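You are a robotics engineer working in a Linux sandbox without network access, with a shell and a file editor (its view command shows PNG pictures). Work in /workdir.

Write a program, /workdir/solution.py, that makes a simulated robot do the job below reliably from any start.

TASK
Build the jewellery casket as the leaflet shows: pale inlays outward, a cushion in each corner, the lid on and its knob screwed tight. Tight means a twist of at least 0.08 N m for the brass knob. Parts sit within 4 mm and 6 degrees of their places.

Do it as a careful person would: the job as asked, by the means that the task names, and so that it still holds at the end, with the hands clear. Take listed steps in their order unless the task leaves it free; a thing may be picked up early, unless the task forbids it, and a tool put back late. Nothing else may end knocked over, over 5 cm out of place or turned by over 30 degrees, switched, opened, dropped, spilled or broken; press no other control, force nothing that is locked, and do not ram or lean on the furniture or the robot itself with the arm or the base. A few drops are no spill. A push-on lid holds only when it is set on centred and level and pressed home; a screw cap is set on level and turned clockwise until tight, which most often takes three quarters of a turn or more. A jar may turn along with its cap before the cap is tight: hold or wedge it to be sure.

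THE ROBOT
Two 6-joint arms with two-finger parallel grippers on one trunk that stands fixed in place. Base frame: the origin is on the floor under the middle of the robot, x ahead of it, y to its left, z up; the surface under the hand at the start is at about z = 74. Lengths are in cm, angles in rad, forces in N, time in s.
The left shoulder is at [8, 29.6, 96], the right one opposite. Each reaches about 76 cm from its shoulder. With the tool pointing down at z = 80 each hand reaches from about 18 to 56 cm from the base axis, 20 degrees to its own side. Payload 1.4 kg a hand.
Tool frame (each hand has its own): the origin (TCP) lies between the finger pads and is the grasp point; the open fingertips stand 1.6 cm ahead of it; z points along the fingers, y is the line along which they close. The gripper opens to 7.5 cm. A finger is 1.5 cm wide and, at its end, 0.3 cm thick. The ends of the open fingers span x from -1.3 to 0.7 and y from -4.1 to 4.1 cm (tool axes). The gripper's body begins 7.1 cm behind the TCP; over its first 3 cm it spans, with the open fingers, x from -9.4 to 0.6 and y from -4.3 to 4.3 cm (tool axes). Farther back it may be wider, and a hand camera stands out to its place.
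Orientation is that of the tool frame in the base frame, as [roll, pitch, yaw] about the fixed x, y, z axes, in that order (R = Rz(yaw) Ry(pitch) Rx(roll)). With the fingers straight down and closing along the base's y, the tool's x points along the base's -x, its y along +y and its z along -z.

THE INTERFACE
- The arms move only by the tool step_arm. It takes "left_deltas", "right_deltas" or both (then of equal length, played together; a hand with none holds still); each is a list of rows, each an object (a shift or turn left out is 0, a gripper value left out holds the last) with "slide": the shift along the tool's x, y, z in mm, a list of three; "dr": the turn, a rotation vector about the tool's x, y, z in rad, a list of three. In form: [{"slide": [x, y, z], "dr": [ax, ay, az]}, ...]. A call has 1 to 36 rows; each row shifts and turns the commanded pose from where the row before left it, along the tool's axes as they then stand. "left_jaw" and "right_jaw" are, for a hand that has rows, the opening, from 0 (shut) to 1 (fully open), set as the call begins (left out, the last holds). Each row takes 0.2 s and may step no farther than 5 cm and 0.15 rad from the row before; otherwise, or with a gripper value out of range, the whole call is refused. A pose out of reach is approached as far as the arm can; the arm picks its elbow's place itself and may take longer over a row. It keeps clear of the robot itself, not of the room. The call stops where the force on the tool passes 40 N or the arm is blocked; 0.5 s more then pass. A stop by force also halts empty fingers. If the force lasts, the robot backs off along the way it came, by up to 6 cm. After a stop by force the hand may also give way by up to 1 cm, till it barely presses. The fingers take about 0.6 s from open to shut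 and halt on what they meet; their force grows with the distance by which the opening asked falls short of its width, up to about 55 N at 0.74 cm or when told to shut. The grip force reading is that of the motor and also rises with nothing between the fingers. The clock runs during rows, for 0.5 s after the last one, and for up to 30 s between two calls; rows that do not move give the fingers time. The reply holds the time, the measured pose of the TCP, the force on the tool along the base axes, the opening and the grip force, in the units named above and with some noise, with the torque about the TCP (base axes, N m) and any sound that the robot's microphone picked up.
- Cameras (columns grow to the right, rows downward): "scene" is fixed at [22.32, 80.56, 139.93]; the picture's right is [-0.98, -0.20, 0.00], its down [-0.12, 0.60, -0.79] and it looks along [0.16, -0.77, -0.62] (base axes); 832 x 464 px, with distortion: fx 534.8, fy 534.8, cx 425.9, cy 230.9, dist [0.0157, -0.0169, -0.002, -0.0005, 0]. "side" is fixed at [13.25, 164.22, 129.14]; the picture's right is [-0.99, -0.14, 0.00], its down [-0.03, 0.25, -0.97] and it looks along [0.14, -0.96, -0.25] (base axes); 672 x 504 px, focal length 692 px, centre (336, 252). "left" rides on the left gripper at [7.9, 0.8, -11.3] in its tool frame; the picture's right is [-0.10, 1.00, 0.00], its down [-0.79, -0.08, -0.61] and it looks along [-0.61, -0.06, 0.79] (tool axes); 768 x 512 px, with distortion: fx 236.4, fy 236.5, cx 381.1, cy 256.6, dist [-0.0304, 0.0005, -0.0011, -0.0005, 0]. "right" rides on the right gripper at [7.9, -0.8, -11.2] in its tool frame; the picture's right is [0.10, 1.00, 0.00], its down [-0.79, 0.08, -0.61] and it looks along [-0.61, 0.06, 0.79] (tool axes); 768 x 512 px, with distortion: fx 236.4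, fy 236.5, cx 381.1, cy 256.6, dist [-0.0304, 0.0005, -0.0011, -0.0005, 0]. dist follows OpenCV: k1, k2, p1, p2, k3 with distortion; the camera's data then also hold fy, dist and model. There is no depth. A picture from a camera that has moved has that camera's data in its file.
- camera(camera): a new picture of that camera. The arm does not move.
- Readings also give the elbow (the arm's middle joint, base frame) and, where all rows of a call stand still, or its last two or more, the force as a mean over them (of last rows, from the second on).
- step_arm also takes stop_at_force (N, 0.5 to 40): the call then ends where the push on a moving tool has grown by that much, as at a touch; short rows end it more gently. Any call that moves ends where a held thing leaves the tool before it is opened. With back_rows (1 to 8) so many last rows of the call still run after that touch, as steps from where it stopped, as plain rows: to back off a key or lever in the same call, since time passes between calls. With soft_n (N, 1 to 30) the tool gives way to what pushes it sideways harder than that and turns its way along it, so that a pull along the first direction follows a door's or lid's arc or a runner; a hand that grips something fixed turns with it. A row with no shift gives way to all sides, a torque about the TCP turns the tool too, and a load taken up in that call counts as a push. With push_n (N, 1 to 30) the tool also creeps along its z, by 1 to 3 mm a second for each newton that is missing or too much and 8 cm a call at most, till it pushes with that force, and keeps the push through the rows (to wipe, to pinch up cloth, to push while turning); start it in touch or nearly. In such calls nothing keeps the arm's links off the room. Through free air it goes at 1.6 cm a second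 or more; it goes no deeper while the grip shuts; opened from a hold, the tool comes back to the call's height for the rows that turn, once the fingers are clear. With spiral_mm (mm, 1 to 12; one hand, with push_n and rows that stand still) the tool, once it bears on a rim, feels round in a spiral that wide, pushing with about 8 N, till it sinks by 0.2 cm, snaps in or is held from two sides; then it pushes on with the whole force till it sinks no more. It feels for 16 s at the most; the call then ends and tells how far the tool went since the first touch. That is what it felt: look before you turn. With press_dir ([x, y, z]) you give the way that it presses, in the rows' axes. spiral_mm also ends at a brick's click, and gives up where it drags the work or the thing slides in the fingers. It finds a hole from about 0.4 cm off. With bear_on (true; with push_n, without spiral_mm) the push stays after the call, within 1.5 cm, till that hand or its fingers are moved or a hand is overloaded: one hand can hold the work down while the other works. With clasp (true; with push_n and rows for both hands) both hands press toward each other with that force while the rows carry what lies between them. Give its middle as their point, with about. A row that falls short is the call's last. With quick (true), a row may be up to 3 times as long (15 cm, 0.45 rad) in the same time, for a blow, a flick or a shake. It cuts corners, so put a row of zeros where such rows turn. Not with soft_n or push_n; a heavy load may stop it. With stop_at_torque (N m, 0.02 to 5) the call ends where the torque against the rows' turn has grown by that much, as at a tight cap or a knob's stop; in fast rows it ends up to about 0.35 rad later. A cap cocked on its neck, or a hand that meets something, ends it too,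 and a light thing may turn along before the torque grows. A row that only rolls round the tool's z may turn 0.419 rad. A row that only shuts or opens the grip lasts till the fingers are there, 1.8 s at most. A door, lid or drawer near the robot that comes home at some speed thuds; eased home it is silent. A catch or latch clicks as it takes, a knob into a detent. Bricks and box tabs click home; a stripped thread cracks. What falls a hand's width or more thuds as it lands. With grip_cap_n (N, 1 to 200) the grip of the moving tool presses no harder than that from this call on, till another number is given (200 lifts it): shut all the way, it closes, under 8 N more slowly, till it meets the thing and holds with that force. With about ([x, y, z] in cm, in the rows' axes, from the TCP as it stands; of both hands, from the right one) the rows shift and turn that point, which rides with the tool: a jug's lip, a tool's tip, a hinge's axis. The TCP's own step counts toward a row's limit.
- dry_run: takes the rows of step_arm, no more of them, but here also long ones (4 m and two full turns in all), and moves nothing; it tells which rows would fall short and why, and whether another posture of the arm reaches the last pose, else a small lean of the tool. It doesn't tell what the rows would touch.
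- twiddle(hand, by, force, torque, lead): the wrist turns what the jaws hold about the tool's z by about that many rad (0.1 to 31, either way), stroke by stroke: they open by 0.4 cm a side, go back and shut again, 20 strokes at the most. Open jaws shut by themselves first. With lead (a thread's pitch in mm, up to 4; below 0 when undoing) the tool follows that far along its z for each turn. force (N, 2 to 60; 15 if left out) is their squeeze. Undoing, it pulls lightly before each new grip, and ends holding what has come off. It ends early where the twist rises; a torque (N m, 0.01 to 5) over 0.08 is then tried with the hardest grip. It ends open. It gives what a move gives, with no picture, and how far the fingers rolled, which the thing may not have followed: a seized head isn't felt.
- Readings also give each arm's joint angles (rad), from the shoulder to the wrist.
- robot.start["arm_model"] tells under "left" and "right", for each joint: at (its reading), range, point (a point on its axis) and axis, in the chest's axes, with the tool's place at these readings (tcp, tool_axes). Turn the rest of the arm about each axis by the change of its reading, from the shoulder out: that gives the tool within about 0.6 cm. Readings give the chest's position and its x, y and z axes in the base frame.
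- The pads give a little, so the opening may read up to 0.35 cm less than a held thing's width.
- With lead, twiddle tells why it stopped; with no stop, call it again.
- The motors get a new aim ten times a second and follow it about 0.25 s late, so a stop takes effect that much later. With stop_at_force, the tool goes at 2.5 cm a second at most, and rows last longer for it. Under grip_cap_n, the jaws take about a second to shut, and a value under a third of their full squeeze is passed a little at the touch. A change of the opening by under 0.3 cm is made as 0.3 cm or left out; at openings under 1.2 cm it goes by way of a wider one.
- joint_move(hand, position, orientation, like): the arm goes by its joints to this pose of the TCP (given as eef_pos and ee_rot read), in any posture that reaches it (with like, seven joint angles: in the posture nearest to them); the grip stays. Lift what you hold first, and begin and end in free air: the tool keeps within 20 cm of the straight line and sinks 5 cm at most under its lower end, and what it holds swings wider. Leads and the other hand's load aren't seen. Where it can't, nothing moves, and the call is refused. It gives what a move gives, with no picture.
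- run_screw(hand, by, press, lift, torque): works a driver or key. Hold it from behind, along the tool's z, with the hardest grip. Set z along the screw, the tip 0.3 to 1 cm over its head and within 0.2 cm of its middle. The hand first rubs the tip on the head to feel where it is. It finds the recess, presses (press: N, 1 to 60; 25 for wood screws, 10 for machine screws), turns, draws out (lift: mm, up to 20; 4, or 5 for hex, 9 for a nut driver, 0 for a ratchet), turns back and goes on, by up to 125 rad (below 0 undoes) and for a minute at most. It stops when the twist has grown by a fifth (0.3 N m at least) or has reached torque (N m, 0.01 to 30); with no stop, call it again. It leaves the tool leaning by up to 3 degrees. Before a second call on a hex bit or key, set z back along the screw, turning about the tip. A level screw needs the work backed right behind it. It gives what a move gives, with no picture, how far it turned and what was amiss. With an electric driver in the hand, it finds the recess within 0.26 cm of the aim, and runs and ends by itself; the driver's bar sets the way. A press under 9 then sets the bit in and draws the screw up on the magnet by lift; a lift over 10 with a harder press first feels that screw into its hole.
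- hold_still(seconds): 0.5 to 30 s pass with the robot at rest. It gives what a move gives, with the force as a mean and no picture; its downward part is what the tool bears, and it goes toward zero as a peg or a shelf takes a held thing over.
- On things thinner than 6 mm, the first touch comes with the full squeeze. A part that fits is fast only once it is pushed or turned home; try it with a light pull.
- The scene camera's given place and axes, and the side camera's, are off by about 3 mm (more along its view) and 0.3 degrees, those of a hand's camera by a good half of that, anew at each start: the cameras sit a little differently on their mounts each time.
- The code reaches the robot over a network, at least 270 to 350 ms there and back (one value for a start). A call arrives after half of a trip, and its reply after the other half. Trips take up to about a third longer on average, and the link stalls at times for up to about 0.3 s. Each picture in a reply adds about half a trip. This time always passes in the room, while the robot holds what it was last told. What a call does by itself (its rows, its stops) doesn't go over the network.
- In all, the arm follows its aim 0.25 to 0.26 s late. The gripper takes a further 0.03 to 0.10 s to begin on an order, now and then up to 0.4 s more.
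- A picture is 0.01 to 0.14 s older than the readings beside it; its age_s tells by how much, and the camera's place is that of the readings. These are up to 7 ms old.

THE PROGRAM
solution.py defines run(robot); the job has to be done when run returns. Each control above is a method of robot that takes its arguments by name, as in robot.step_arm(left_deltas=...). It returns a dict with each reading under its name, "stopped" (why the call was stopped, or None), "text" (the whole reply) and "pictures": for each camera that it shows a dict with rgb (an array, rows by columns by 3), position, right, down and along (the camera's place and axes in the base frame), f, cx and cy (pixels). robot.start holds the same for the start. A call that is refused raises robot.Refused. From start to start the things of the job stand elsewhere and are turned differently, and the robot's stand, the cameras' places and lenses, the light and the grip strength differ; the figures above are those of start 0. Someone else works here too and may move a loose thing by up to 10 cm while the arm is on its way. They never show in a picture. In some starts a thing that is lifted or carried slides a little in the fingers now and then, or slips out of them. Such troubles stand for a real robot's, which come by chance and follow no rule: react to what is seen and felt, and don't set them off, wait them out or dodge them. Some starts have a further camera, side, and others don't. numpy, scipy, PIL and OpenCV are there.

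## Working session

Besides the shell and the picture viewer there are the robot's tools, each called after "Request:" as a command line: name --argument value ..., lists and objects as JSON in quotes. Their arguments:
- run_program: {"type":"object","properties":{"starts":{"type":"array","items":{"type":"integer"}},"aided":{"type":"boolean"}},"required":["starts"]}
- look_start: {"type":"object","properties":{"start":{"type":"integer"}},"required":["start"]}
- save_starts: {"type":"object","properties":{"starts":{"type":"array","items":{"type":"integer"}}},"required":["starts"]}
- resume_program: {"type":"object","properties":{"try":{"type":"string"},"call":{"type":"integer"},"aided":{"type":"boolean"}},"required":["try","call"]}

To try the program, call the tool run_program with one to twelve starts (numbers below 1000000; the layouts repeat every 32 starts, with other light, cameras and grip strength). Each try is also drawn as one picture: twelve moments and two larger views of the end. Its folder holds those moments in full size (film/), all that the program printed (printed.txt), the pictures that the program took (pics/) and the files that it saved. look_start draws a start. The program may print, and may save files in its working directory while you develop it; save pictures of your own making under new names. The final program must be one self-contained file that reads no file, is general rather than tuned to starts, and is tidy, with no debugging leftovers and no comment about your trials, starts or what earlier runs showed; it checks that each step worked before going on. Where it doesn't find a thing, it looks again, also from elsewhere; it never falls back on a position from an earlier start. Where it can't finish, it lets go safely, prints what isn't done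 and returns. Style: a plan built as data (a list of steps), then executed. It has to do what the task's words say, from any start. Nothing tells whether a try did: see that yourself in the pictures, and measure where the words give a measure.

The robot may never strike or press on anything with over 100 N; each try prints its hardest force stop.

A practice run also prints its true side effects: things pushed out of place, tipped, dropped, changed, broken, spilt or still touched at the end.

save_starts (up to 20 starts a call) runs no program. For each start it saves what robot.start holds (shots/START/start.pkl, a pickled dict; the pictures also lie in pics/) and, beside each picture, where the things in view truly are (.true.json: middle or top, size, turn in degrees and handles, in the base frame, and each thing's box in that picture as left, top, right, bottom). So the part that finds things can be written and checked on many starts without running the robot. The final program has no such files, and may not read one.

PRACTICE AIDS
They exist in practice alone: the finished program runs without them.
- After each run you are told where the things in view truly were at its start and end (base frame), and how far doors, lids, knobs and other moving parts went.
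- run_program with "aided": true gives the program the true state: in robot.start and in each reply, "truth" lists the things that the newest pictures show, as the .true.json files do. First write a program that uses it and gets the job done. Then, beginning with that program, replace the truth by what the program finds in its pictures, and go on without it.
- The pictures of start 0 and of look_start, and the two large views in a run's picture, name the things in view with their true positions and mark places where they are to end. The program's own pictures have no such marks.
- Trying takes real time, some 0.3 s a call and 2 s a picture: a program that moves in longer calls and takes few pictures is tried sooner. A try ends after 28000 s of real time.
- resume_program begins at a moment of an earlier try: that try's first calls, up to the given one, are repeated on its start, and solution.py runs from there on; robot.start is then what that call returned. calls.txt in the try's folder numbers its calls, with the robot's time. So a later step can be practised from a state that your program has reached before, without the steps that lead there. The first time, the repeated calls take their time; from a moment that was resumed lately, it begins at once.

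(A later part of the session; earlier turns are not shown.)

```bash
cd /workdir; cat src/hand.py src/room.py src/kit.py
```

```text
from room import *

# ---------------------------------------------------------------- a hand that sees where it is

CAMERA_PLACE = np.array([7.9, 0.78, -11.22])


class Trouble(Exception):
    """A step went wrong in a way that calls for a new look and another attempt."""
    weight = 1


class Replan(Trouble):
    """Nothing went wrong, but the step has to be planned anew."""
    weight = 0.25


class Unreachable(Replan):
    """A move was not begun, since the arm could not make it."""


class Hand(Arm):
    """An arm with its camera and what it holds (held, at grip in the tool frame)."""

    def __init__(self, robot, side, world):
        super().__init__(robot, side)
        self.world, self.held, self.grip = world, None, None
        self.sense, told = 1 if side == 'left' else -1, View(robot.start['pictures'][side]).told
        self.mount = frame(CAMERA_PLACE * (1, self.sense, 1), self.chain.forward(self.q)[:3, :3].T @ told[:3, :3])
        self.misreadings, self.bite, self.stickiness = [], BITE.copy(), 0.004
        world.hands.append(self)
        self.catch_up(told)

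    def reaches(self, q, margin=0.04):
        limits = self.chain.limits
        return q[2] > 0.2 + 2 * margin and (q > limits[:, 0] + margin).all() and (q < limits[:, 1] - margin).all()

    def lowest(self, T):
        """Height of the lowest point of the hand and what it holds."""
        P = hand_corners(self.gap)
        if self.held:
            P = np.vstack([P, apply(self.grip, grid(*self.held.shape.bounds.T))])
        return apply(T, P)[:, 2].min()

    def raised(self, T, height=None):
        """T lifted till all is above that height or the ceiling, and leant as far as it takes to stay within reach."""
        height = self.world.ceiling() if height is None else height
        for _ in range(40):
            T = shifted(T, max(0, height - self.lowest(T)) * Z)
            q = self.joints_for(T)
            if q[2] > 0.33 and q[3] < self.chain.limits[3, 1] - 0.06:
                break
            T = twisted(T, np.r_[0, 0, 0, -0.02 * rz(q[0])[:, 1]])
        return T

    def commands(self, poses):
        """Joint commands that take the tool through true poses, leading every joint by its friction.

        Also gives the joints at the end, and the way that each turned last.
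        """
        q, slack, way, commands = self.q, self.slack, np.zeros(6), []
        last = ([self.tool] + poses)[-2]
        if (np.array(apart(last, poses[-1])) > (0.5, 0.03)).any():
            poses = poses[:-1] + [twisted(last, twist(last, poses[-1]) * f) for f in (0.7, 0.92, 1)]
        for T in poses:
            new = self.joints_for(T, np.clip(slack + (self.joints_for(T, slack) - q) / BACKLASH, -1, 1))
            if not self.reaches(new, 0.01):
                raise Unreachable(f'the {self.side} arm cannot reach that far')
            slack, way = np.clip(slack + (new - q) / BACKLASH, -1, 1), np.clip(way + (new - q) / 0.002, -1, 1)
            q = new
            commands.append(q + self.lead(q, way))
        slight = len(poses) < 12 and apart(self.tool, poses[-1])[0] < 3 and body_distance(poses[-1]) > 5
        if not slight and not self.permits(commands):
            raise Unreachable(f'the {self.side} arm would not be let there')
        return commands, q, way

    def follow(self, poses, free=True, **options):
        """Takes the tool through true poses; where it is free it must arrive, and is left at ease."""
        commands, q, way = self.commands(poses)
        self.play(commands + free * [commands[-1], q + self.lead(q, 0.5 * way)], **options)
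        note('follow', self.side, len(poses), 'q err', ((self.q - q) * 1e3).round(), q=q, got=self.q, way=way, F=self.force)  # dev
        if free and (np.array(apart(self.chain.forward(self.q), self.chain.forward(q))) > (1.8, 0.06)).any():
            self.astray = True
            raise Trouble(f'the {self.side} arm did not arrive')

    def play(self, commands, **options):
        stopped = self.send(commands, **options)
        if stopped:
            raise Trouble(f'the {self.side} arm was stopped: {stopped}')

    def go(self, goal, step=1.5, **options):
        """Moves the tool along a straight line."""
        self.follow(between(self.tool, goal, step), **options)

    def route(self, goal, height=None):
        """Poses up, across above everything on the table, and down to the goal."""
        here = self.tool
        A, B = self.raised(here, height), self.raised(goal, height)
        a, b = self.joints_for(A), self.joints_for(B)
        n = int(max(apart(A, B)[0] / 3, np.abs(b - a).max() / 0.11)) + 2
        across = [self.raised(self.calibration.tool(a + (b - a) * f, self.slack), height)
                  for f in np.interp(np.arange(1, n), (0, 1, n - 1, n), (0, 0.4 / n, 1 - 0.4 / n, 1))]
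        for k, T in enumerate(across):
            while body_distance(across[k]) < min(2.5, max(body_distance(A), body_distance(B))):
                across[k] = self.raised(shifted(across[k], 0.3 * X), height)
        up = between(here, A, 1.2) if A[2, 3] > here[2, 3] else []
        down = between(B, goal, 1.2) if B[2, 3] > goal[2, 3] + 0.1 else []
        return [self.raised(T, 0) for T in up + across + [B] + down]

    def travel(self, goal, height=None, **options):
        self.follow(self.route(goal, height), **options)

    def rise(self, height=None):
        """Lifts the hand straight up, clear of everything."""
        poses = [self.raised(T, 0) for T in between(self.tool, self.raised(self.tool, height), 0.8)]
        self.follow(poses, free=False)
        if self.astray:
            self.rebase()

    def catch_up(self, told):
        """Takes in a slip of the joints since the last reading, which the camera's told place shows."""
        T = told @ inv(self.mount)
        self.misreadings.append(T[:3, 3] - self.chain.forward(self.q)[:3, 3])
        usual = np.median(self.misreadings, 0)
        if len(self.misreadings) > 3 and np.linalg.norm(self.misreadings[-1] - usual) > 0.09:
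            note('slipped', self.side, 10 * (self.misreadings[-1] - usual))  # dev
            self.turn_to(self.chain.inverse(shifted(T, -usual)))

    def look(self, learn=True):
        """Takes a picture and finds from the bench in it where the tool truly is."""
        world = self.world
        view = View(self.robot.camera(camera=self.side)['pictures'][self.side])
        self.catch_up(view.told)
        guess = self.tool
        view.T = guess @ self.mount
        view.mask_out([apply(guess, P) for P in gripper_solids(self.gap)], 9)
        if self.held:
            self.held.T = guess @ self.grip
        firm = [b for b in world.bodies if b.firm]
        sights = len(self.calibration.sights)
        for rough in (False, True) if sights > 1 else (True,):
            view.T = guess @ self.mount
            if rough:
                aim_roughly(view, world.bodies)
            sigma = [1, 1, 1, 0.1, 0.1, 0.1] if rough or sights < 4 else [0.4, 0.4, 0.4, 0.02, 0.02, 0.02]
            share, count = align(view, [view], world.bodies, firm, sigma, (24, 12, 6, 3, 2) if rough else (10, 5, 3, 2))
            view.sure = share > 0.5 and count > 60
            if view.sure:
                break
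        if not view.sure:
            view.T = guess @ self.mount
        view.tool = view.T @ inv(self.mount)
        if self.held:
            self.held.T = view.tool @ self.grip
        if view.sure and learn:
            self.calibration.learn(self.q, self.slack, view.tool)
        note('look', self.side, round(share, 2), count, twist(guess, view.tool) * MM, view=view)  # dev
        return view

    def solids(self):
        """The corners of the convex pieces of the whole arm."""
        points, ball = self.chain.joints(self.q)[0], 4.2 * unit(grid(*[(-1, 0, 1)] * 3))
        links = [np.vstack([a + ball, b + ball]) for a, b in zip(points[1:4], points[2:5])]
        return links + [apply(self.tool, P) for P in gripper_solids(self.gap) + [grid(*bounds.T) for bounds in HOUSING[1:]]]

    def overview(self, aligned=True):
        """A picture from the fixed camera, with both arms masked."""
        world = self.world
        view = View(self.robot.camera(camera='scene')['pictures']['scene'])
        view.T = view.told if world.scene is None else world.scene
        view.mask_out([P for hand in world.hands for P in hand.solids()], 3)
        if not aligned:
            note('scene', view=view)  # dev
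            return view
        firm = [b for b in world.bodies if b.firm]
        for reaches in ((4, 2), (10, 6, 3, 2))[world.scene is None:]:
            share, _ = align(view, [view], world.bodies, firm, [1, 1, 1, 0.01, 0.01, 0.01], reaches)
            if share > 0.6:
                break
        world.scene = view.T
        note('scene', round(share, 2), view=view)  # dev
        return view

    def nudge(self, goal, rider=np.eye(4), within=0.03, length=0., landing=True):
        """Brings a frame that rides with the tool over the goal, by jolts of the joints that rub least.

        For a landing it aims so that the shoulder's swing will set the frame down on the goal.
        """
        weight = np.array([100, 100, 0, 10, 10, max(40, 100 * length)])
        log = []  # dev
        for k in range(16):
            J, miss = self.chain.jacobian(self.q, rider[:3, 3]), twist(self.tool @ rider, goal)
            if landing and miss[2] > -0.25:
                self.swing(0.65 + miss[2], rider)
                log.append('^')  # dev
                continue
            slope = landing * J[:2, 1] / J[2, 1]
            miss[:2], J[:2] = miss[:2] - slope * miss[2], J[:2] - slope[:, None] * J[2]
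            off = np.hypot(*miss[:2]) + 0.7 * max(length, 0.4) * abs(miss[5])
            log.append(round(off * 10, 1))  # dev
            if off < within * (1 + k / 12):
                break
            if off > 2.5:
                raise Trouble(f'the {self.side} hand does not come where it is sent')
            A = np.vstack([J[:, LIGHT] * weight[:, None], np.diag([1500, 100, 100, 100])])
            turn = np.linalg.lstsq(A, np.r_[miss * weight, np.zeros(4)], rcond=None)[0]
            way = np.sign(turn) * (np.abs(turn) * np.linalg.norm(A[:6], axis=0) > 40 * within)
            turn = np.abs(turn) + (1 - way * self.slack[LIGHT]) * PLAY[LIGHT]
            before, ease, jolt = self.q, self.command.copy(), np.zeros(6)
            ease[LIGHT] = (self.q + self.lead(self.q, 0))[LIGHT]
            jolt[LIGHT] = way * (self.bite + np.minimum(turn / JOLT_SHARE, turn + 0.016))
            self.play([ease + jolt, ease + jolt * np.minimum(1, np.bincount(LIGHT, 0.7 * turn) / (np.abs(jolt) + 1e-9))])
            short = (turn - way * (self.q - before)[LIGHT]) * np.abs(way) * (turn < 0.012)
            self.bite = (self.bite + np.clip(0.5 * short, -0.002, 0.002)).clip(BITE - 0.008, BITE + 0.012)
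            NOTES.append((STATE['calls'], ('jolt',), dict(side=self.side, q=before, way=way, turn=turn, jolt=jolt, got=self.q - before)))  # dev
        note('nudged', *log, 'hover', -10 * miss[2])  # dev

    def swing(self, rise, rider):
        """Swings the shoulder alone, so far as takes the rider up by that much; after a rise it is left at ease."""
        turn, before = rise / self.chain.jacobian(self.q, rider[:3, 3])[2, 1], self.q[1]
        commands = np.tile(self.command, (8, 1))
        commands[:, 1] = before + self.lead(self.q, np.sign(turn))[1] + np.minimum(np.arange(8) / 4, 1) * turn
        commands[:, 1] -= self.stickiness * (rise > 0)
        commands[-1, 1] = before + turn + self.lead(self.q, 0)[1]
        self.play(commands[:8 if rise > 0 else 6])
        if rise > 0:
            self.stickiness = np.clip(self.stickiness + 0.4 * (self.q[1] - before - turn), -0.004, 0.02)

    def relax(self):
        """Takes all push off the joints."""
        self.play([self.q + self.lead(self.q, 0)])

    def set_jaw(self, opening, force=200):
        """Opens or shuts the fingers and waits till they are there."""
        self.play([self.command] * (7 if force < 200 else 4), jaw=opening, grip_cap_n=force)
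        if self.gap > opening + 0.15 and self.squeeze < 0.6 * min(force, 40) or self.gap < opening - 0.3:
            self.play([self.command] * 6)
        note('jaw', opening, force, '->', self.gap, self.squeeze)  # dev

    def hold(self, body, grip):
        self.held, self.grip, self.load = body, grip, 0.006 * body.shape.volume * Z
        body.firm = False

    def let_go(self, opening):
        """Opens the fingers, with the arm at ease."""
        self.held.T = self.tool @ self.grip
        self.held, self.load = None, np.zeros(3)
        self.relax()
        self.set_jaw(opening)
from find import *
from arm import *

# ---------------------------------------------------------------- room for the hand

# The gripper's plate, its body, the camera and the camera's bracket, in the tool frame.
HOUSING = np.array([box((-9.4, 0.8), 5, (-10.1, -5.7))[:2], box((-8.4, 0.8), 4, (-20, -10))[:2],
                    box((5.7, 10.1), 3, (-13.5, -9.1))[:2], box((0, 8), 2, (-13, -10.5))[:2]])
# The points of the hand that the controller keeps away from the robot's own body.
GUARDED = np.array([(9.4, 0, -11.3), (7.9, 0, -15), (-8.6, 0, -11), *grid((-9.4, 0), (-5.2, 5.2), (-4.3,)),
                    *grid((0,), (-3.5, 3.5), (1.5,))])


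def hand_corners(gap):
    """The outermost points of the hand, in the tool frame."""
    fingers = [grid(s[1:3], side * (gap / 2 + s[3:]), s[:1]) for s in FINGER for side in (-1, 1)]
    return np.vstack(fingers + [grid(*bounds.T) for bounds in HOUSING])


def outside(excess):
    """Signed distance from a box, given how far points lie beyond it along each axis."""
    return np.linalg.norm(np.maximum(excess, 0), axis=-1) + np.minimum(excess.max(-1), 0)


def hand_distance(P, shut, wide):
    """How far points in the tool frame are from the hand while its gap goes from shut to wide."""
    x, y, z = P[:, 0], np.abs(P[:, 1]), P[:, 2]
    least, most, inner, outer = (np.interp(-z, -FINGER[:, 0], column) for column in FINGER.T[1:])
    excess = np.stack([np.maximum(0.7 * (least - x), x - most), np.maximum(z - FINGER[0, 0], FINGER[-1, 0] - z),
                       np.maximum(shut / 2 + inner - y, y - wide / 2 - outer)], 1)
    housing = np.maximum(HOUSING[:, :1] - P, P - HOUSING[:, 1:])
    return np.minimum(outside(excess), 0.6 * outside(housing).min(0))


def body_distance(T):
    """About how far a hand at T is from being held back by the platform or an arm's foot."""
    x, y, z = apply(T, GUARDED).T
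    return min(outside(np.c_[x - 17.1, np.abs(y) - 46, z - 86.2]).min(),
               outside(np.c_[np.hypot(x - 6, np.abs(y) - 30) - 6.7, z - 103]).min())


class World:
    """What is known of the bench and of the things on it."""

    def __init__(self, S):
        self.S, self.bodies = S, [*kit_as_laid_out(S), Body('platform', PLATFORM, np.eye(4))]
        self.table, self.bench = self.bodies[:2]
        self.hands, self.scene = [], None

    def parts(self):
        return [b for b in self.bodies if b.name not in ('table', 'bench', 'platform', 'leaflet')]

    def rides(self, body):
        """Whether a part stands safely on the mat."""
        x, y, _ = apply(inv(self.S), body.middle())
        return apply(body.T, body.shape.P)[:, 2].min() > MAT_Z - 0.5 and MAT_X[0] + 0.9 < x < MAT_X[1] and abs(y) < MAT_Y - 0.3

    def move_bench(self, S):
        """Takes note that the mat has come to lie at S, with all that rides on it."""
        for body in filter(self.rides, self.parts()):
            body.T, body.barred = S @ inv(self.S) @ body.T, []
            body.seat = None if body.seat is None else S @ inv(self.S) @ body.seat
        self.S = self.bench.T = S

    def loose(self, name):
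        return [b for b in self.bodies if b.name == name and b.seat is None]

    def fitted(self, name):
        return [b for b in self.bodies if b.name == name and b.seat is not None]

    def ceiling(self):
        """A height at which a hand passes over all the parts that stand about."""
        parts = [b for b in self.parts() if all(b is not hand.held for hand in self.hands)]
        return 1.6 + max([RIM_Z] + [b.T[2, 3] + b.shape.bounds[1, 2] + 0.8 * (b.shape is LID) + 1.8 * (b.name == 'lid with knob')
                                    for b in parts if b.T[2, 2] > 0.5])

    def cloud(self, about, without=(), within=17):
        """Points on whatever stands near a place."""
        P = np.vstack([apply(b.T, b.shape.P) for b in self.bodies if b not in without])
        return P[(np.linalg.norm(P[:, :2] - about[:2], axis=1) < within) & (P[:, 2] > TABLE_Z + 0.5)]

    def room(self, T, shut, wide, cloud):
        """The least distance of the hand from things as it comes straight down to T, and from the ground."""
        corners = apply(T, hand_corners(wide))
        cloud = cloud[cloud[:, 2] > corners[:, 2].min() - 1.2]
        P = np.vstack([apply(inv(T), cloud[cloud[:, 2] - lift > corners[:, 2].min() - 1.2] - lift * Z)
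                       for lift in (0, 1.2, 2.4, 3.6, 5)])
        return hand_distance(P, shut, wide).min(initial=1.2), (corners[:, 2] - ground(self.S, corners)).min()
from solid import *

# ---------------------------------------------------------------- the kit
# The bench frame has its origin on the floor under the middle of the casket's base.

TABLE_Z, MAT_Z, FLOOR_Z, RIM_Z = 74.0, 75.1, 76.7, 81.7
TABLE_EDGE, MAT_X, MAT_Y = -24.7, (-20.5, 11.5), 37.0
HOLE_X, HOLE_Y, SLOT_Y = 5.6, 8.0, 2.6
POST_HALF, POST_TALL, TENON_TALL = 0.89, 6.25, 1.25
PANEL_HALF, PANEL_TALL, DIVIDER_HALF, DIVIDER_TALL = 0.35, 5.0, 0.2, 3.4
STRIP_X, STRIP_Z, STRIP_HOLES = -15.5, 76.4, (-7.5, -2.0, 3.5, 9.0)
RACK_X, RACK_PITCH, RACK_Y, RACK_Z = 8.4, 4.3, 24.5, 76.08
LID_REST, LID_PLUG, LID_TOP, STUD_TOP = (3.7, -25.0, 76.5), 0.62, 1.28, 2.0
CUSHION_HALF, CUSHION_TALL = 2.15, 2.8
CORNERS = ((1, 1), (-1, 1), (-1, -1), (1, -1))


def panel_shape(half_length, grooves):
    """Lies along y with its inlay facing -x and its origin in the middle of its lower edge."""
    voids = [box((0.06, 1), (y - 0.255, y + 0.255), 9) for y in grooves]
    return Shape(cut(box(PANEL_HALF, half_length, (0, PANEL_TALL), WALNUT), *voids)
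                 + [box((-PANEL_HALF, -0.3), half_length - 1.58, (1.76, 3.27), MAPLE)])


def divider_shape(half_length, slots, slot_z):
    voids = [box(1, (y - 0.255, y + 0.255), slot_z) for y in slots]
    return Shape(cut(box(DIVIDER_HALF, half_length, (0, DIVIDER_TALL), MAPLE), *voids))


# A post has its origin at the tip of its tenon and its grooves in the faces toward -x and -y.
POST = Shape(cut(box(POST_HALF, POST_HALF, (TENON_TALL, POST_TALL), WALNUT),
                 box((-2, -0.5), 0.4, 9), box(0.4, (-2, -0.5), 9))
             + [box(0.43, 0.43, (0, TENON_TALL), WALNUT)], 0.3)
LONG_PANEL = panel_shape(7.44, (-SLOT_Y, SLOT_Y))
SHORT_PANEL = panel_shape(5.04, (0,))
LONG_DIVIDER = divider_shape(7.88, (-SLOT_Y, SLOT_Y), (1.67, 9))
CROSS_DIVIDER = divider_shape(5.48, (0,), (-9, 1.73))
RACKED = (LONG_PANEL, LONG_PANEL, SHORT_PANEL, SHORT_PANEL, LONG_DIVIDER, CROSS_DIVIDER, CROSS_DIVIDER)
LID = Shape([box(4.6, 7.0, (0, LID_PLUG), WALNUT), box(6.76, 9.19, (LID_PLUG, LID_TOP), WALNUT),
             box(4.21, 6.6, (LID_TOP - 0.05, LID_TOP), MAPLE)])
CUSHION = Shape([box(*half, (0, CUSHION_TALL), VELVET) for half in ((2.1, 1.1), (1.1, 2.1), (1.75, 1.75))],
                skins=[turned([(2.05, 0), (2.17, 0.3), (2.17, 2.55), (2.0, 2.85)], 3.3)])
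KNOB = Shape([box(*half, (1.3, 2.5), BRASS) for half in ((1.15, 0.55), (0.55, 1.15), (0.9, 0.9))]
             + [box(0.55, 0.55, (0, 1.3), BRASS)],
             skins=[turned([(1.22, 1.32), (1.22, 2.24), (0.85, 2.6), (0.36, 2.85)]), turned([(0.7, 0), (0.7, 1.32)])])
# The leaflet has its origin in the middle of its lower edge and leans back toward +x.
LEAFLET = Shape([box((0, 0.3), 21.2, (0, 30.5), PAPER)], 0.2)
LEAFLET_LEAN = 28 * DEG
# The shelf that the robot's arms stand on, in the base frame.
PLATFORM = Shape([box((-8, 16.5), 46, (80, 85.3), STEEL)], 0.4)


def bench_shape():
    """The mat, and what is fixed on it: base, cleats, holed strip and rack."""
    boxes = [box(MAT_X, MAT_Y, (TABLE_Z, 75.03), BEECH),
             box((MAT_X[0] + 0.74, MAT_X[1] - 0.74), MAT_Y - 0.73, (74.5, 75.15), FELT)]
    holes = [box((a * HOLE_X - 0.47, a * HOLE_X + 0.47), (b * HOLE_Y - 0.47, b * HOLE_Y + 0.47), 99)
             for a, b in CORNERS]
    boxes += cut(box(7.19, 9.59, (MAT_Z, FLOOR_Z), WALNUT), *holes)
    boxes.append(box(5.0, 6.9, (FLOOR_Z - 0.1, FLOOR_Z), VELVET))
    for a in (-1, 1):
        boxes += [box((a * 7.27, a * 8.25), 4.99, (MAT_Z, 75.87), BEECH),
                  box(3.49, (a * 9.67, a * 10.65), (MAT_Z, 75.87), BEECH)]
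    holes = [box((STRIP_X - 0.48, STRIP_X + 0.48), (y - 0.48, y + 0.48), 99) for y in STRIP_HOLES]
    boxes += cut(box((STRIP_X - 1.41, STRIP_X + 1.41), (-8.91, 10.41), (MAT_Z, STRIP_Z), BEECH), *holes)
    for k, shape in enumerate(RACKED):
        middle, half = np.array([RACK_X - k * RACK_PITCH, RACK_Y]), shape.bounds[1, :2]
        outer, inner = half + (0.54, 0.6), half + 0.05
        boxes += cut(box(*zip(middle - outer, middle + outer), (MAT_Z, RACK_Z), BEECH),
                     box(*zip(middle - inner, middle + inner), 99))
    return Shape(boxes)


BENCH = bench_shape()
# The table, in the frame in which the bench is first found.
TABLE_TOP = Shape([box((TABLE_EDGE, 150), 150, (70, TABLE_Z), TABLE)])
```

```bash
cd /workdir; cat src/arm.py src/find.py src/devtools.py; cat t6.py; cat solution.py
```

```text
from contextlib import suppress
from geom import *

# ---------------------------------------------------------------- the arms

# How far each joint's command leads its reading while it turns up, and while it turns down (rad).
LEAD_UP = np.array([0.008, 0.023, 0.0135, 0.0115, 0.0115, 0.014])
LEAD_DOWN = np.array([-0.008, -0.031, -0.018, -0.012, -0.011, -0.014])
STIFFNESS = np.array([8000, 8000, 8000, 1000, 1000, 1000])
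BACKLASH = np.array([0.0033, 0.001, 0.001, 0.001, 0.003, 0.0015])
PLAY = BACKLASH * (1, 0, 0, 0, 1, 1)
# The joints that are nudged; a jolt of the command turns each by a share of what it has beyond its bite.
LIGHT = np.array([0, 3, 4, 5])
BITE, JOLT_SHARE = np.array([0.018, 0.018, 0.021, 0.015]), np.array([0.48, 0.42, 0.36, 0.42])


class Chain:
    """Closed-form kinematics of one arm: swing, shoulder, elbow, wrist pitch, wrist lean and roll."""

    def __init__(self, model, chest):
        points, axes = np.array(model['point']) + chest, np.array(model['axis'])
        tool = frame(np.array(model['tcp']) + chest, np.array(model['tool_axes']).T)
        wrist = points[5] + axes[5] * ((points[6] - points[5]) @ axes[5])
        self.base = np.r_[points[0, :2], points[1, 2]]
        self.offset = np.linalg.norm((points[1] - points[0])[:2])
        self.links = np.linalg.norm(np.diff([points[1], points[3], points[4], wrist], axis=0), axis=1)
        self.wrist = apply(inv(tool), wrist)
        self.q0, self.at = self.inverse(tool), np.delete(model['at'], 2)
        self.sign = np.sign((self.joints(self.q0)[1] * np.delete(axes, 2, 0)).sum(1))
        span = np.delete(model['range'], 2, 0) - self.at[:, None]
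        self.limits = np.sort(self.q0[:, None] + self.sign[:, None] * span, 1)

    def joints(self, q):
        """A point on each joint's axis, those axes, and the tool's pose."""
        swing, pitch = rz(q[0]), np.cumsum(q[1:4])
        steps = np.stack([self.links * np.sin(pitch), np.zeros(3), self.links * np.cos(pitch)], 1)
        points = self.base + np.cumsum(np.vstack([self.offset * X, steps]), 0) @ swing.T
        hand = swing @ ry(pitch[2] - np.pi)
        R = hand @ rx(q[4]) @ DOWN @ rz(q[5])
        return (np.vstack([self.base, points, points[3]]), np.array([Z, *[swing[:, 1]] * 3, hand[:, 0], R[:, 2]]),
                frame(points[3] - R @ self.wrist, R))

    def forward(self, q):
        return self.joints(q)[2]

    def jacobian(self, q, point=(0, 0, 0)):
        points, axes, T = self.joints(q)
        return np.hstack([np.cross(axes, apply(T, point) - points), axes]).T

    def inverse(self, T):
        """Joints for a pose; beyond reach the elbow's angle comes out negative."""
        wrist = apply(T, self.wrist) - self.base
        swing = np.arctan2(wrist[1], wrist[0])
        M = rz(-swing) @ T[:3, :3]
        pitch, lean = np.arctan2(M[0, 2], M[2, 2]) % (2 * np.pi), np.arcsin(np.clip(M[1, 2], -1, 1))
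        upper, fore, last = self.links
        out = np.hypot(*wrist[:2]) - self.offset - last * np.sin(pitch)
        up = wrist[2] - last * np.cos(pitch)
        bend = (out * out + up * up - upper ** 2 - fore ** 2) / (2 * upper * fore)
        elbow = np.arccos(max(bend, -1)) if bend <= 1 else -np.sqrt(2 * (bend - 1))
        shoulder = np.arctan2(out, up) - np.arctan2(fore * np.sin(elbow), upper + fore * np.cos(elbow))
        roll = heading((ry(pitch - np.pi) @ rx(lean) @ DOWN).T @ M)
        return np.array([swing, shoulder, elbow, pitch - shoulder - elbow, lean, roll])


class Calibration:
    """Learns from the hand's camera where the tool truly is for given joint readings."""

    # Joint offsets, tool shift, stand shift, backlash, sag, stand tilt, joint gains.
    SIGMA = np.repeat([0.05, 1.0, 0.7, 0.001, 0.01, 0.005, 0.01], [6, 3, 3, 6, 5, 2, 6])
    WEIGHT = np.repeat([12., 250.], 3)
    TYPICAL = np.array([0, 0.8, 1.3, 1.0, 0, 0])

    def __init__(self, chain):
        self.chain, self.theta = chain, np.zeros(len(self.SIGMA))
        self.sights, self.latest = [], None

    def features(self, q, slack):
        J, T, pitch = self.chain.jacobian(q), self.chain.forward(q), np.sin(np.cumsum(q[1:4]))
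        ahead, aside, _ = T[:3, 2] @ rz(q[0])
        sag = J[:, [1, 1, 2, 3, 4]] * (pitch[0], pitch[1], pitch[1], 0.3 * pitch[2] + 0.7 * ahead, aside)
        T = twisted(T, -J @ (slack * PLAY))
        return T, np.hstack([J, np.vstack([T[:3, :3], np.zeros((3, 3))]), np.eye(6)[:, :3], J * slack, sag,
                             np.eye(6)[:, 3:5], J * (q - self.TYPICAL)]) * self.SIGMA

    def tool(self, q, slack):
        T, F = self.features(q, slack)
        error = F @ self.theta
        if self.latest is not None:
            where, rest = self.latest
            distance, angle = apart(where, T)
            error = error + rest * np.exp(-(distance / 12) ** 2 - (angle / 0.5) ** 2)
        return twisted(T, error)

    def learn(self, q, slack, true):
        T, F = self.features(q, slack)
        error = twist(T, true)
        self.sights = [s for s in self.sights if (np.array(apart(s[0], T)) > (1.0, 0.1)).any()]
        self.sights.append((T, F * self.WEIGHT[:, None], error * self.WEIGHT))
        A, y = np.vstack([s[1] for s in self.sights]), np.concatenate([s[2] for s in self.sights])
        self.theta = np.linalg.solve(A.T @ A + np.eye(A.shape[1]), A.T @ y)
        self.latest = T, error - F @ self.theta


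class Arm:
    """One arm: keeps track of its command and moves the tool by its true pose."""

    def __init__(self, robot, side):
        self.robot, self.side = robot, side
        self.chain = Chain(robot.start['arm_model'][side], np.array(robot.start['chest position']))
        self.calibration = Calibration(self.chain)
        self.q, self.slack, self.load = self.chain.q0, np.zeros(6), np.zeros(3)
        self.take(robot.start)
        self.command, self.aim, self.astray = self.q, self.chain.forward(self.q), False

    def take(self, reply):
        """Reads a reply: the position is steady, the angles are not, so the two are blended."""
        side, self.reply = self.side, reply
        self.read = frame(reply[side + '_eef_pos'], Rotation.from_euler('xyz', reply[side + '_ee_rot']).as_matrix())
        chain = self.chain
        q = chain.q0 + chain.sign * (np.delete(reply[side + '_joint angles'], 2) - chain.at)
        weight = np.repeat([1 / 0.006, 1 / 0.001], 3)
        A = np.vstack([chain.jacobian(q) * weight[:, None], np.eye(6) / 0.001])
        miss = np.r_[twist(chain.forward(q), self.read) * weight, np.zeros(6)]
        self.turn_to(q + np.linalg.lstsq(A, miss, rcond=None)[0])
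        self.gap, self.squeeze = reply[side + '_finger_gap'], reply[side + '_finger_force']
        self.force = np.array(reply[side + '_contact_force'])

    def turn_to(self, q):
        self.q, self.slack = q, np.clip(self.slack + (q - self.q) / BACKLASH, -1, 1)

    @property
    def tool(self):
        return self.calibration.tool(self.q, self.slack)

    def joints_for(self, T, slack=None, rounds=4):
        """The joint readings at which the tool truly is at T."""
        slack, q = self.slack if slack is None else slack, self.chain.inverse(T)
        for _ in range(rounds):
            q = self.chain.inverse(self.chain.forward(q) @ inv(self.calibration.tool(q, slack)) @ T)
        return q

    def effort(self, q, point, force):
        """How far the command must be ahead for a point of the tool to push with that force."""
        return force @ self.chain.jacobian(q, point)[:3] / STIFFNESS

    def lead(self, q, way):
        """How far the command must be ahead for each joint to turn that way; way 0 is at ease."""
        load = np.ones(6)
        load[1] = np.hypot(*(apply(self.chain.forward(q), self.chain.wrist) - self.chain.base)[:2]) / 45
        friction = load * ((LEAD_UP + LEAD_DOWN) + (LEAD_UP - LEAD_DOWN) * np.clip(way, -1, 1)) / 2
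        return friction + self.effort(q, (0, 0, 1.2), self.load)

    def rows(self, commands, step=4.8, turn=0.145):
        """The rows that take the tool's command through joint commands, and the pose where they leave it.

        The controller rounds each row, so the next one makes up for that.
        """
        rows, last = [], self.aim
        for q in commands:
            for T in between(last, self.chain.forward(q), step, turn):
                x = twist(np.eye(4), inv(last) @ T)
                x = np.r_[x[:3].round(2), x[3:].round(3)] * (np.abs(x).max() > 0.006 or np.abs(x[3:]).max() > 0.0006)
                rows.append({'slide': (10 * x[:3]).tolist(), 'dr': x[3:].tolist()})
                last = moved(last, x)
        return rows, last

    def permits(self, commands):
        """Whether the controller would play these commands in full."""
        rows, _ = self.rows(commands[::-1 - len(commands) // 36][::-1], 400, 7)
        return 'fall short' not in self.robot.dry_run(**{self.side + '_deltas': rows})['text']

    def send(self, commands, jaw=None, **options):
        """Plays joint commands; tells why they were cut short, if they were."""
        rows, aim = self.rows(commands)
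        if jaw is not None:
            options[self.side + '_jaw'] = float(np.clip(jaw / 7.5, 0, 1))
        for i in range(0, len(rows), 36):
            self.take(self.robot.step_arm(**{self.side + '_deltas': rows[i:i + 36]}, **options))
            if self.reply['stopped'] or 'out of reach' in self.reply['text']:
                self.command, self.aim, self.astray = self.q, self.chain.forward(self.q), True
                return self.reply['stopped'] or 'out of reach'
        self.command, self.aim = commands[-1], aim
        return None

    def rebase(self):
        """Makes the command known again, which a stop or many rows leave in doubt; to be done in free air."""
        q = self.q + self.lead(self.q, 0)
        T = self.chain.forward(q)
        with suppress(self.robot.Refused):
            self.take(self.robot.joint_move(hand=self.side, position=T[:3, 3].tolist(), like=self.reply[self.side + '_joint angles'],
                                            orientation=Rotation.from_matrix(T[:3, :3]).as_euler('xyz').tolist()))
            note('rebase', (self.q + self.lead(self.q, 0) - q) * 1e3)  # dev
            self.command, self.aim, self.astray = q, T, False
from itertools import islice, product
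from see import *

# ---------------------------------------------------------------- finding things

STREWN = {'cushion': 4, 'knob': 1, 'post': 4}


def kit_as_laid_out(S):
    """The bench at S with the panels and dividers in their rack and the lid on its rest."""
    names = ('long panel',) * 2 + ('short panel',) * 2 + ('long divider',) + ('cross divider',) * 2
    racked = [Body(name, shape, S @ frame((RACK_X - k * RACK_PITCH, RACK_Y, MAT_Z)), True)
              for k, (name, shape) in enumerate(zip(names, RACKED))]
    return [Body('table', TABLE_TOP, S), Body('bench', BENCH, S, True), *racked, Body('lid', LID, S @ frame(LID_REST), True)]


def find_bench(view):
    """The bench frame as a fixed camera sees it, or None."""
    ground = np.c_[grid(np.arange(-26, 18, 1.5), np.arange(-42, 43, 1.5))]
    length, mat, _, _ = cast(kit_as_laid_out(np.eye(4)), 1e3 * Z, np.c_[ground, np.full(len(ground), MAT_Z - 1e3)])
    P = np.c_[ground, 1e3 + length * (MAT_Z - 1e3)]
    want = np.stack([np.select([mat == FELT, mat == TABLE], [1, -1], -0.3),
                     np.select([mat == VELVET, mat == WALNUT], [6, -3], 0)], 1)
    maps = cv2.GaussianBlur(felt_and_velvet(view), (0, 0), 2)
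    maps = np.pad(maps[1:-1, 1:-1], ((1, 1), (1, 1), (0, 0))).astype(np.float32)

    def pose(x):
        return frame((x[0], x[1], 0), rz(x[2]))

    def score(x):
        return (view.sample(view.project(apply(pose(x), P))[None], maps)[0] * want).sum()

    best = max(grid(np.arange(30, 72, 2.5), np.arange(-25, 26, 2.5), (-0.15, 0, 0.15)), key=score)
    for step in (1, 0.5, 0.2):
        best = max(best + grid(*[np.arange(-2, 3) * step * unit_ for unit_ in (1, 1, 0.04)]), key=score)
    bodies = kit_as_laid_out(pose(best))
    view.T = view.told
    share, count = align(view, [view], bodies, bodies[1:], [1, 1, 1, 0.01, 0.01, 0.01], (10, 6, 3, 2))
    S = view.told @ inv(view.T) @ pose(best)
    eye = view.told[:3, 3]
    centre = eye + (apply(S, MAT_Z * Z) - eye) * (MAT_Z - eye[2]) / (apply(S, MAT_Z * Z) - eye)[2]
    return pose((*centre[:2], heading(S))) if share > 0.45 and count > 200 else None


def ramp(x, zero, one):
    return np.clip((x - zero) / (one - zero), 0, 1)


def ground(S, P):
    """Height of the table, the mat or the casket's base under points."""
    x, y, _ = apply(inv(S), P).T
    on_mat = (x > MAT_X[0]) & (x < MAT_X[1]) & (np.abs(y) < MAT_Y)
    return np.select([(np.abs(x) < 7.2) & (np.abs(y) < 9.6), on_mat], [FLOOR_Z, MAT_Z], TABLE_Z)


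def clues(view, bodies):
    """At half size: how far each pixel speaks for an unknown post, cushion, knob or paper, and its known depth."""
    h, w = view.h // 2, view.w // 2
    uv = grid(np.arange(h), np.arange(w))[:, ::-1] * 2 + 0.5
    free = ~view.mask[:2 * h:2, :2 * w:2]
    depth, mat = np.zeros((h, w), np.float32), np.full((h, w), UNKNOWN)
    depth[free], hit, _, normal = cast(bodies, view.T[:3, 3], view.rays(uv[free.ravel()]))
    mat[free] = np.where(np.isin(hit, (BEECH, MAPLE)) & (normal[:, 2] < 0.5) | (hit == STEEL), WALNUT, hit)
    level = np.log(cv2.resize(view.rgb[:2 * h, :2 * w], (w, h), interpolation=cv2.INTER_AREA) + 8.)
    if (mat == FELT).sum() < 200:
        return np.zeros((h, w, 5), np.float32)
    level -= np.median(level[mat == FELT], 0)
    red, yellow, light = level[..., 0] - level[..., 1], level[..., 1] - level[..., 2], level.mean(2)

    def near(*materials):
        return cv2.dilate(np.isin(mat, materials).astype(np.uint8), np.ones((3, 3)))

    velvet = ramp(red - yellow, 0.6, 0.9)
    dark = np.maximum(ramp(light - 1.5 * red, -0.45, -0.85), 1 - near(TABLE, BEECH, MAPLE, PAPER, UNKNOWN))
    brass = ramp(yellow - 0.8 * red + 0.15 * np.minimum(light + 0.3, 0), 0.03, 0.2) * ramp(red, 0.05, 0.15)
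    walnut = ramp(red, 0.1, 0.22) * ramp(red + yellow, 0.1, 0.25) * (1 - velvet) * dark
    walnut *= 1 - brass * ramp(light, -0.8, -0.4)
    paper = ramp(yellow + red, 0.2, 0.08) * ramp(red, 0.05, 0.1) * ramp(light, -0.6, -0.3)
    maps = [match * (1 - near(material)) * (1 - 0.3 * near(PAPER, UNKNOWN)) - (1 - match) * doubt for match, material, doubt
            in ((walnut, WALNUT, 1), (velvet, VELVET, 1), (brass, BRASS, 0.4), (paper, UNKNOWN, 1))]
    return np.dstack([*maps, depth]).astype(np.float32)


def support(sights, P, kind):
    """From -1 to 1: how well the views agree that the points are filled by that kind of thing."""
    flat, total, weight = P.reshape(-1, 3), 0, 0.8
    for view, maps in sights:
        C = apply(inv(view.T), flat)
        u, v = np.round((view.pixels(C).T - 0.5) / 2).astype(int)
        inside = (u >= 0) & (v >= 0) & (u < maps.shape[1]) & (v < maps.shape[0]) & (np.abs(C[:, 0]) < 2 * C[:, 2])
        found = maps[v * inside, u * inside]
        seen = inside & (found[:, -1] > C[:, 2] - 0.3)
        total, weight = total + found[:, kind] * seen, weight + seen * np.maximum(np.abs(found[:, kind]), 0.3)
    return (total / weight).reshape(P.shape[:-1])


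def find_leaflet(S, views, bodies):
    """The leaflet, where its lower part shows as paper against the table."""
    sights = [(view, clues(view, bodies)) for view in views]
    sheet = grid((0,), np.arange(-20, 21, 2.), (0.4, 1, 2, 4, 7, 10))

    def pose(x):
        return S @ frame((x[0], x[1], TABLE_Z), rz(x[2]) @ ry(LEAFLET_LEAN))

    def best_of(options):
        return options[support(sights, np.array([apply(pose(x), points) for x in options]), 3).dot(weight).argmax()]

    around = np.vstack([grid((0,), (-23, -22, 22, 23), (0.4, 1, 2, 4, 7, 10)),
                        grid((-1, -2), np.arange(-20, 21, 2.), (0,)) @ ry(LEAFLET_LEAN)])
    points, weight = np.vstack([sheet, around]), np.r_[np.ones(len(sheet)), -np.ones(len(around))]
    best = best_of(grid(np.arange(13, 28, 1.), np.arange(-21, 22, 3.), np.arange(-0.4, 0.41, 0.05)))
    for step in (1, 0.4):
        best = best_of(best + grid(*[np.arange(-3, 4) * step * scale for scale in (0.6, 1.2, 0.03)]))
    return Body('leaflet', LEAFLET, pose(best))


def candidates(S, sights, bodies, name):
    """Yields the likeliest poses of unknown things of that name, each with a score."""
    cell, heights = 0.3, np.arange(0.8, 6, 0.7)
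    table = next(b.T for b in bodies if b.name == 'table')
    area = grid((TABLE_EDGE - 1, 24), (-48, 48), (0,))
    lo, hi = np.sort(np.vstack([area, apply(inv(S) @ table, area)]), 0)[[0, -1]]
    xs, ys = np.arange(max(lo[0], 16.6 - S[0, 3]), hi[0], cell), np.arange(lo[1], hi[1], cell)
    P = apply(S, grid(xs, ys, (0,)))
    P[:, 2] = ground(S, P)
    P, layers = P.reshape(len(xs), len(ys), 3), {}

    def filled(points, least=-1):
        """For each place on the ground, the mean support at these points about it."""
        total = 0
        for x, y, z in points:
            k = np.abs(heights - z).argmin()
            if k not in layers:
                layer = support(sights, P + heights[k] * Z, ('post', 'cushion', 'knob').index(name))
                for leaflet in (b for b in bodies if b.name == 'leaflet'):
                    behind, along, _ = np.moveaxis(apply(inv(leaflet.T), P + heights[k] * Z), -1, 0)
                    layer[(behind > -0.5) & (np.abs(along) < 21)] = -0.3
                layers[k] = np.pad(cv2.blur(layer.astype(np.float32), (3, 3)), 16)
            i, j = 16 + round(x / cell), 16 + round(y / cell)
            total = total + layers[k][i:i + len(xs), j:j + len(ys)].clip(least)
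        return total / len(points)

    if name == 'post':
        poses = [np.eye(4)] + [frame(z * Z, rz(yaw) @ ry(tilt * DEG)) @ frame(-3.3 * Z)
                               for z, tilt in ((POST_HALF, 90), (1.9, 90), (2.5, 60))
                               for yaw in np.arange(12 if tilt == 90 else 24) * np.pi / 12]
        core, around = grid((0,), (0,), (1.5, 2.5, 3.5, 4.5, 5.5)), grid((0,), (-1.9, 1.9), (1.5, 3.5, 5.5))
        scores = [np.minimum(filled(apply(T, core[:3])), filled(apply(T, core[2:]))) - 0.1 * (T[2, 3] > 1 or T[2, 2] > 0.1)
                  - filled(np.vstack([apply(T, around), apply(T, around @ rz(np.pi / 2))[3:]]), 0) for T in poses]
        scores[0] += 0.2
    else:
        inner, outer, levels = (1.5, 3.6, (0.8, 2.2)) if name == 'cushion' else (0.8, 2.4, (1.5, 2.2))
        poses = [np.eye(4)]
        scores = [filled(turned([(r, z) for r in (inner / 2, inner) for z in levels])[::5])
                  - filled(turned([(outer, z) for z in levels])[::4], 0)]
    borne = (apply(inv(table), P)[..., 0] > TABLE_EDGE + 0.3) | (P[..., 2] > TABLE_Z)
    scores = np.array([cv2.GaussianBlur(score, (0, 0), 1) for score in scores]) * borne
    while scores.max() > 0.05:
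        k, i, j = np.unravel_index(scores.argmax(), scores.shape)
        yield frame(P[i, j], S[:3, :3]) @ poses[k], scores.max()
        reach = {'post': 3.4 if k else 2, 'cushion': 3.8, 'knob': 2.5}[name]
        scores[:, np.linalg.norm(P - P[i, j], axis=2) < reach] = 0


def overlaps(body, others):
    """Whether the core of a body would lie inside, or right against, any of the others."""
    bounds = body.shape.bounds
    core = apply(body.T, bounds.mean(0) + grid(*[(-0.3, 0, 0.3)] * 3) * np.maximum(bounds[1] - bounds[0], 2.4))
    return any((b.shape.material(apply(inv(b.T), core)) != AIR).mean() > 0.2 for b in others)


def upright(T):
    return T[2, 2] > 0.9


def resting_poses(S, body):
    """The ways that a thing which was only roughly found may lie."""
    T = body.T
    if body.name == 'post' and not upright(T):
        middle = frame(3.3 * Z)
        ends = [T, T @ frame(6.6 * Z, rx(np.pi))][:1 + (T[2, 2] < 0.3)]
        return [end @ middle @ frame(R=rx(a)) @ inv(middle) for end in ends for a in (-0.1, 0, 0.1)]
    rim = apply(T, turned([(3.2, 0)]))
    if body.name != 'cushion':
        return [frame((*T[:2, 3], z), T[:3, :3]) @ frame(R=rz(a)) for z in set(ground(S, (rim + T[:3, 3]) / 2))
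                for a in (np.arange(4) * np.pi / 8 if body.name == 'post' else (0,))]
    fall = ((ground(S, rim).mean() - ground(S, rim))[:, None] * (rim - T[:3, 3])).sum(0)
    leans = [T]
    if fall.any():
        leans.append(frame(np.r_[T[:2, 3], 74.8], expm(0.4 * unit(np.cross(Z, fall))) @ T[:3, :3]))
    return [lean @ frame(R=rz(a)) for lean in leans for a in np.arange(5) * np.pi / 10]


def turn_by_grooves(post, views, bodies):
    """Turns a post about its axis by quarters till its grooves are where the views have uneven faces."""
    across, votes = (-0.66, 0.66, -0.24, 0, 0.24), np.zeros(4)
    others = [b for b in bodies if b is not post]
    patches = [(grid((-POST_HALF,), across, np.arange(2, 5.8, 0.6)), -X), (grid((-0.74, -0.66), across, (POST_TALL,)), Z)]
    for k, view, (patch, normal) in product(range(4), views, patches):
        T, eye = post.T @ frame(R=rz(k * np.pi / 2)), view.T[:3, 3]
        P = apply(T, patch)
        facing = unit(eye - P.mean(0)) @ T[:3, :3] @ normal
        if facing > 0.3 and view.shows(P).all() and (cast(others, eye, P - eye)[0] > 1).all():
            uv, rim = view.project(P), np.abs(patch[:, 1]) > 0.5
            tones = tone(view.sample(uv[None])[0])
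            middle = [tones[patch[:, 1] == a].mean(0) - tones[rim].mean(0) for a in across[2:]]
            size = np.linalg.norm(uv[patch[:, 1] == across[0]] - uv[patch[:, 1] == across[1]], axis=1).mean()
            votes[k] += ramp(size, 3, 15) * facing * (ramp(np.linalg.norm(middle, axis=1).mean(), 0.02, 0.25) - 0.25)
    k = (votes + np.roll(votes, -1)).argmax()
    post.T, post.margin = post.T @ frame(R=rz(k * np.pi / 2)), np.abs(votes[:2] - votes[2:]).min()


def refine(body, views, bodies, starts=None, span=0.3):
    """Fits a strewn thing to the views, from the best of some poses and of shifts within a span."""
    views = [view for view in views if view.shows(apply(body.T, grid(*body.shape.bounds.T))).any()]
    sigma = {'post': [0.4, 0.4, 0.03, 0.004, 0.004, 0.3] if upright(body.T) else [0.3, 0.3, 0.5, 0.12, 0.12, 0.05],
             'cushion': [0.5, 0.5, 0.3, 0.2, 0.2, 0.3], 'knob': [0.4, 0.4, 0.03, 0.02, 0.02, 0.01]}[body.name]
    best_fit(body, views, bodies, starts or [body.T], grid(*[np.arange(-span, span + 0.01, 0.15)] * 2, (0,)), sigma)
    if body.name == 'post':
        turn_by_grooves(body, views, bodies)
        align(body, views, bodies, [body], sigma, (2,))
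    body.merit = merit(body, views, bodies)


def find_loose(S, views, bodies, name, shape, count):
    """Up to so many things of that name that the views show and that are not among the bodies yet."""
    sights, found = [(view, clues(view, bodies)) for view in views], []
    for T, score in islice(candidates(S, sights, bodies, name), 2 * count + 3):
        body = Body(name, shape, T)
        if score < 0.1 or len(found) >= count and score + 0.8 < found[count - 1][0]:
            break
        known = bodies + [b for _, b in found]
        refine(body, views, known + [body], resting_poses(S, body), 1.35)
        note('candidate', name, score, body.merit, body.margin, apply(inv(S), body.middle()), body.T[2, 2], overlaps(body, known))  # dev
        if body.merit > 0.04 and not overlaps(body, known):
            found = sorted(found + [(score + 2.5 * body.merit, body)], key=lambda f: -f[0])
    return [body for _, body in found[:count]]
"""Development only: logging. Lines that end in '# dev' are stripped by build.py."""
import numpy as np, pickle, time, zlib
np.set_printoptions(precision=2,suppress=True,linewidth=200)
MM=np.array([10,10,10,57.3,57.3,57.3])
NOTES=[]; STATE=dict(calls=0,shots=0,quiet=False)
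def note(*a,**k):
    if 'view' in k:
        v=k.pop('view'); k['T']=v.T.copy(); k['mask']=zlib.compress(np.packbits(v.mask).tobytes()); k['shot']=STATE['shots']; v.call=STATE['calls']
    if 'body' in k:
        b=k.pop('body'); k['name']=b.name; k['pose']=b.T.copy(); k['of_shot']=STATE['shots']
    NOTES.append((STATE['calls'],a,k))
    if not STATE['quiet']:
        with open('notes.txt','a') as f: print(f"[{STATE['calls']}]",*[round(float(x),3) if isinstance(x,(float,np.floating)) else x for x in a],file=f)
class Spy:
    def __init__(s,robot): s._r=robot; s.start=robot.start; s.Refused=robot.Refused; s.log=[]
    def __getattr__(s,n):
        if n.startswith('__'): raise AttributeError(n)
        f=getattr(s._r,n)
        def g(**k):
            STATE['calls']+=1; STATE['shots']+=n=='camera'; r=f(**k); s.log.append((n,k,{a:b for a,b in r.items() if a!='pictures'}))
            t=[l for l in r['text'].split('\n') if not l.startswith(('time_s','left_','right_','chest','left joints','right joints'))]
            if n not in('camera','dry_run') and t or 'short' in r['text']: note('TEXT',t)
            return r
        return g
    def save(s): pickle.dump(dict(log=s.log,start=s.start,notes=NOTES),open('log.pkl','wb'))
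class _P(pickle.Pickler):
    def persistent_id(s,o):
        if isinstance(o,Spy): return 'robot'
        if type(o).__name__=='Shape':
            import kit; return [n for n,v in vars(kit).items() if v is o][0]
        if type(o).__name__=='View': return 'view'
def checkpoint(job,label=''):
    note('CHECKPOINT',label)
    with open(f"ck{STATE['calls']:04d}.pkl",'wb') as f: _P(f).dump(job.__dict__)
def restore(job,robot):
    import kit,json
    if robot.start['time_s']<1: return False
    path=json.load(open('/workdir/resume.json'))['file']
    class U(pickle.Unpickler):
        def persistent_load(s,n): return robot if n=='robot' else None if n=='view' else getattr(kit,n)
    job.__dict__.update(U(open(path,'rb')).load()); STATE['calls']=int(path[-8:-4])
    return True
import sys; sys.path.insert(0,'dev')
from data import *
from plan import *
class R:
    def __init__(s,n): s.start=pickle.load(open(f'shots/{n}/start.pkl','rb'))
def world_of(s):
    S=frame(true_base(s)); W=World(S)
    W.bodies.append(Body('leaflet',LEAFLET,S@frame((19,0,TABLE_Z),ry(LEAFLET_LEAN))))
    for n,T,t in true_loose(s,S):
        if n=='post':
            if t['tilt']>10:
                c=T[:3,3]; out=0. if c[0]-S[0,3]>11 else -np.pi/2 if c[1]-S[1,3]<-30 else 1.2
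                T=frame(c,rz(out)@ry(t['tilt']*DEG))
            W.bodies.append(Body(n,POST,T@frame(-POST_TALL/2*Z)))
        else:
            c=T[:3,3]; ax=-Y if c[1]-S[1,3]>-37 else X
            W.bodies.append(Body(n,CUSHION,frame(c,expm(ax*t['tilt']*DEG)@T[:3,:3])@frame(-1.4*Z)))
    W.bodies.append(Body('knob',KNOB,S@frame((-11,12,MAT_Z))))
    return W
def describe(m):
    h=m.hand; k=KINDS[m.body.name]; out=h.side[0].upper()
    for T,final in((m.body.T,False),(m.target,m.final)):
        t=T@m.pinch; lean,c=stance(h,k,T,m.pinch,(0,k.gates[0][0]+.8) if final else (0,1.5),np.zeros(3) if final else m.pinch[:3,3])
        out+=f"{np.arccos(-t[2,2].clip(-1,1))/DEG:.0f}"+(f"~{lean/DEG:.0f}" if lean else '')+'>'
    return out[:-1]+('' if m.final else '*')
if __name__=='__main__':
  for s in map(int,sys.argv[1:]):
    W=world_of(s); r=R(s); H=[Hand(r,x,W) for x in('left','right')]; line=f'{s} {W.S[:2,3].round()}'; t=time.time()
    sh=working_shift(W)
    if sh.any():
        for _ in range(8):
            B=in_the_way(W); P=[b for b in B if b.name=='post']
            if not B: break
            m=choose(H,P,False) or shelve(H,(P+B)[0])
            if not m: line+=' FAILclear'; break
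            line+=' '+m.body.name[0]+describe(m); m.body.T=m.target; m.body.seat=m.target if m.final else None
        try: h,T=best_haul(H,sh); line+=f' haul {h.side[0]} y{T[1,3]-W.S[1,3]:.0f} c{NOTES[-1][1][1]:.0f}'
        except Trouble: line+=' FAILhaul'
        W.move_bench(shifted(W.S,sh)); line+=f' {W.S[:2,3].round()}'
        for b in W.loose('cushion'):
            if b.T[2,2]<.99: b.T=frame((*b.T[:2,3],74),rz(heading(b.T)))
    for name in list(KINDS)[:-1]:
        line+=' |'
        for _ in range(9):
            if not free_seats(W,name): break
            m=choose(H,W.loose(name))
            if not m: line+=' FAIL'; break
            line+=' '+describe(m); m.body.T=m.target; m.body.seat=m.target if m.final else None
    if sh.any():
        try: h,T=best_haul(H,-sh-1.5*X); line+=f' back {h.side[0]} y{T[1,3]-W.S[1,3]:.0f} c{NOTES[-1][1][1]:.0f}'
        except Trouble: line+=' FAILback'
    print(line,round(time.time()-t),flush=True)
import sys,os; sys.path.insert(0,'/workdir/src'); from job import *
n=int(os.getcwd().split('start')[-1]) if 'start' in os.getcwd() else 0
PLAN[:]=PLAN[:3]+PLAN[-1:]*(n%32!=4)
```

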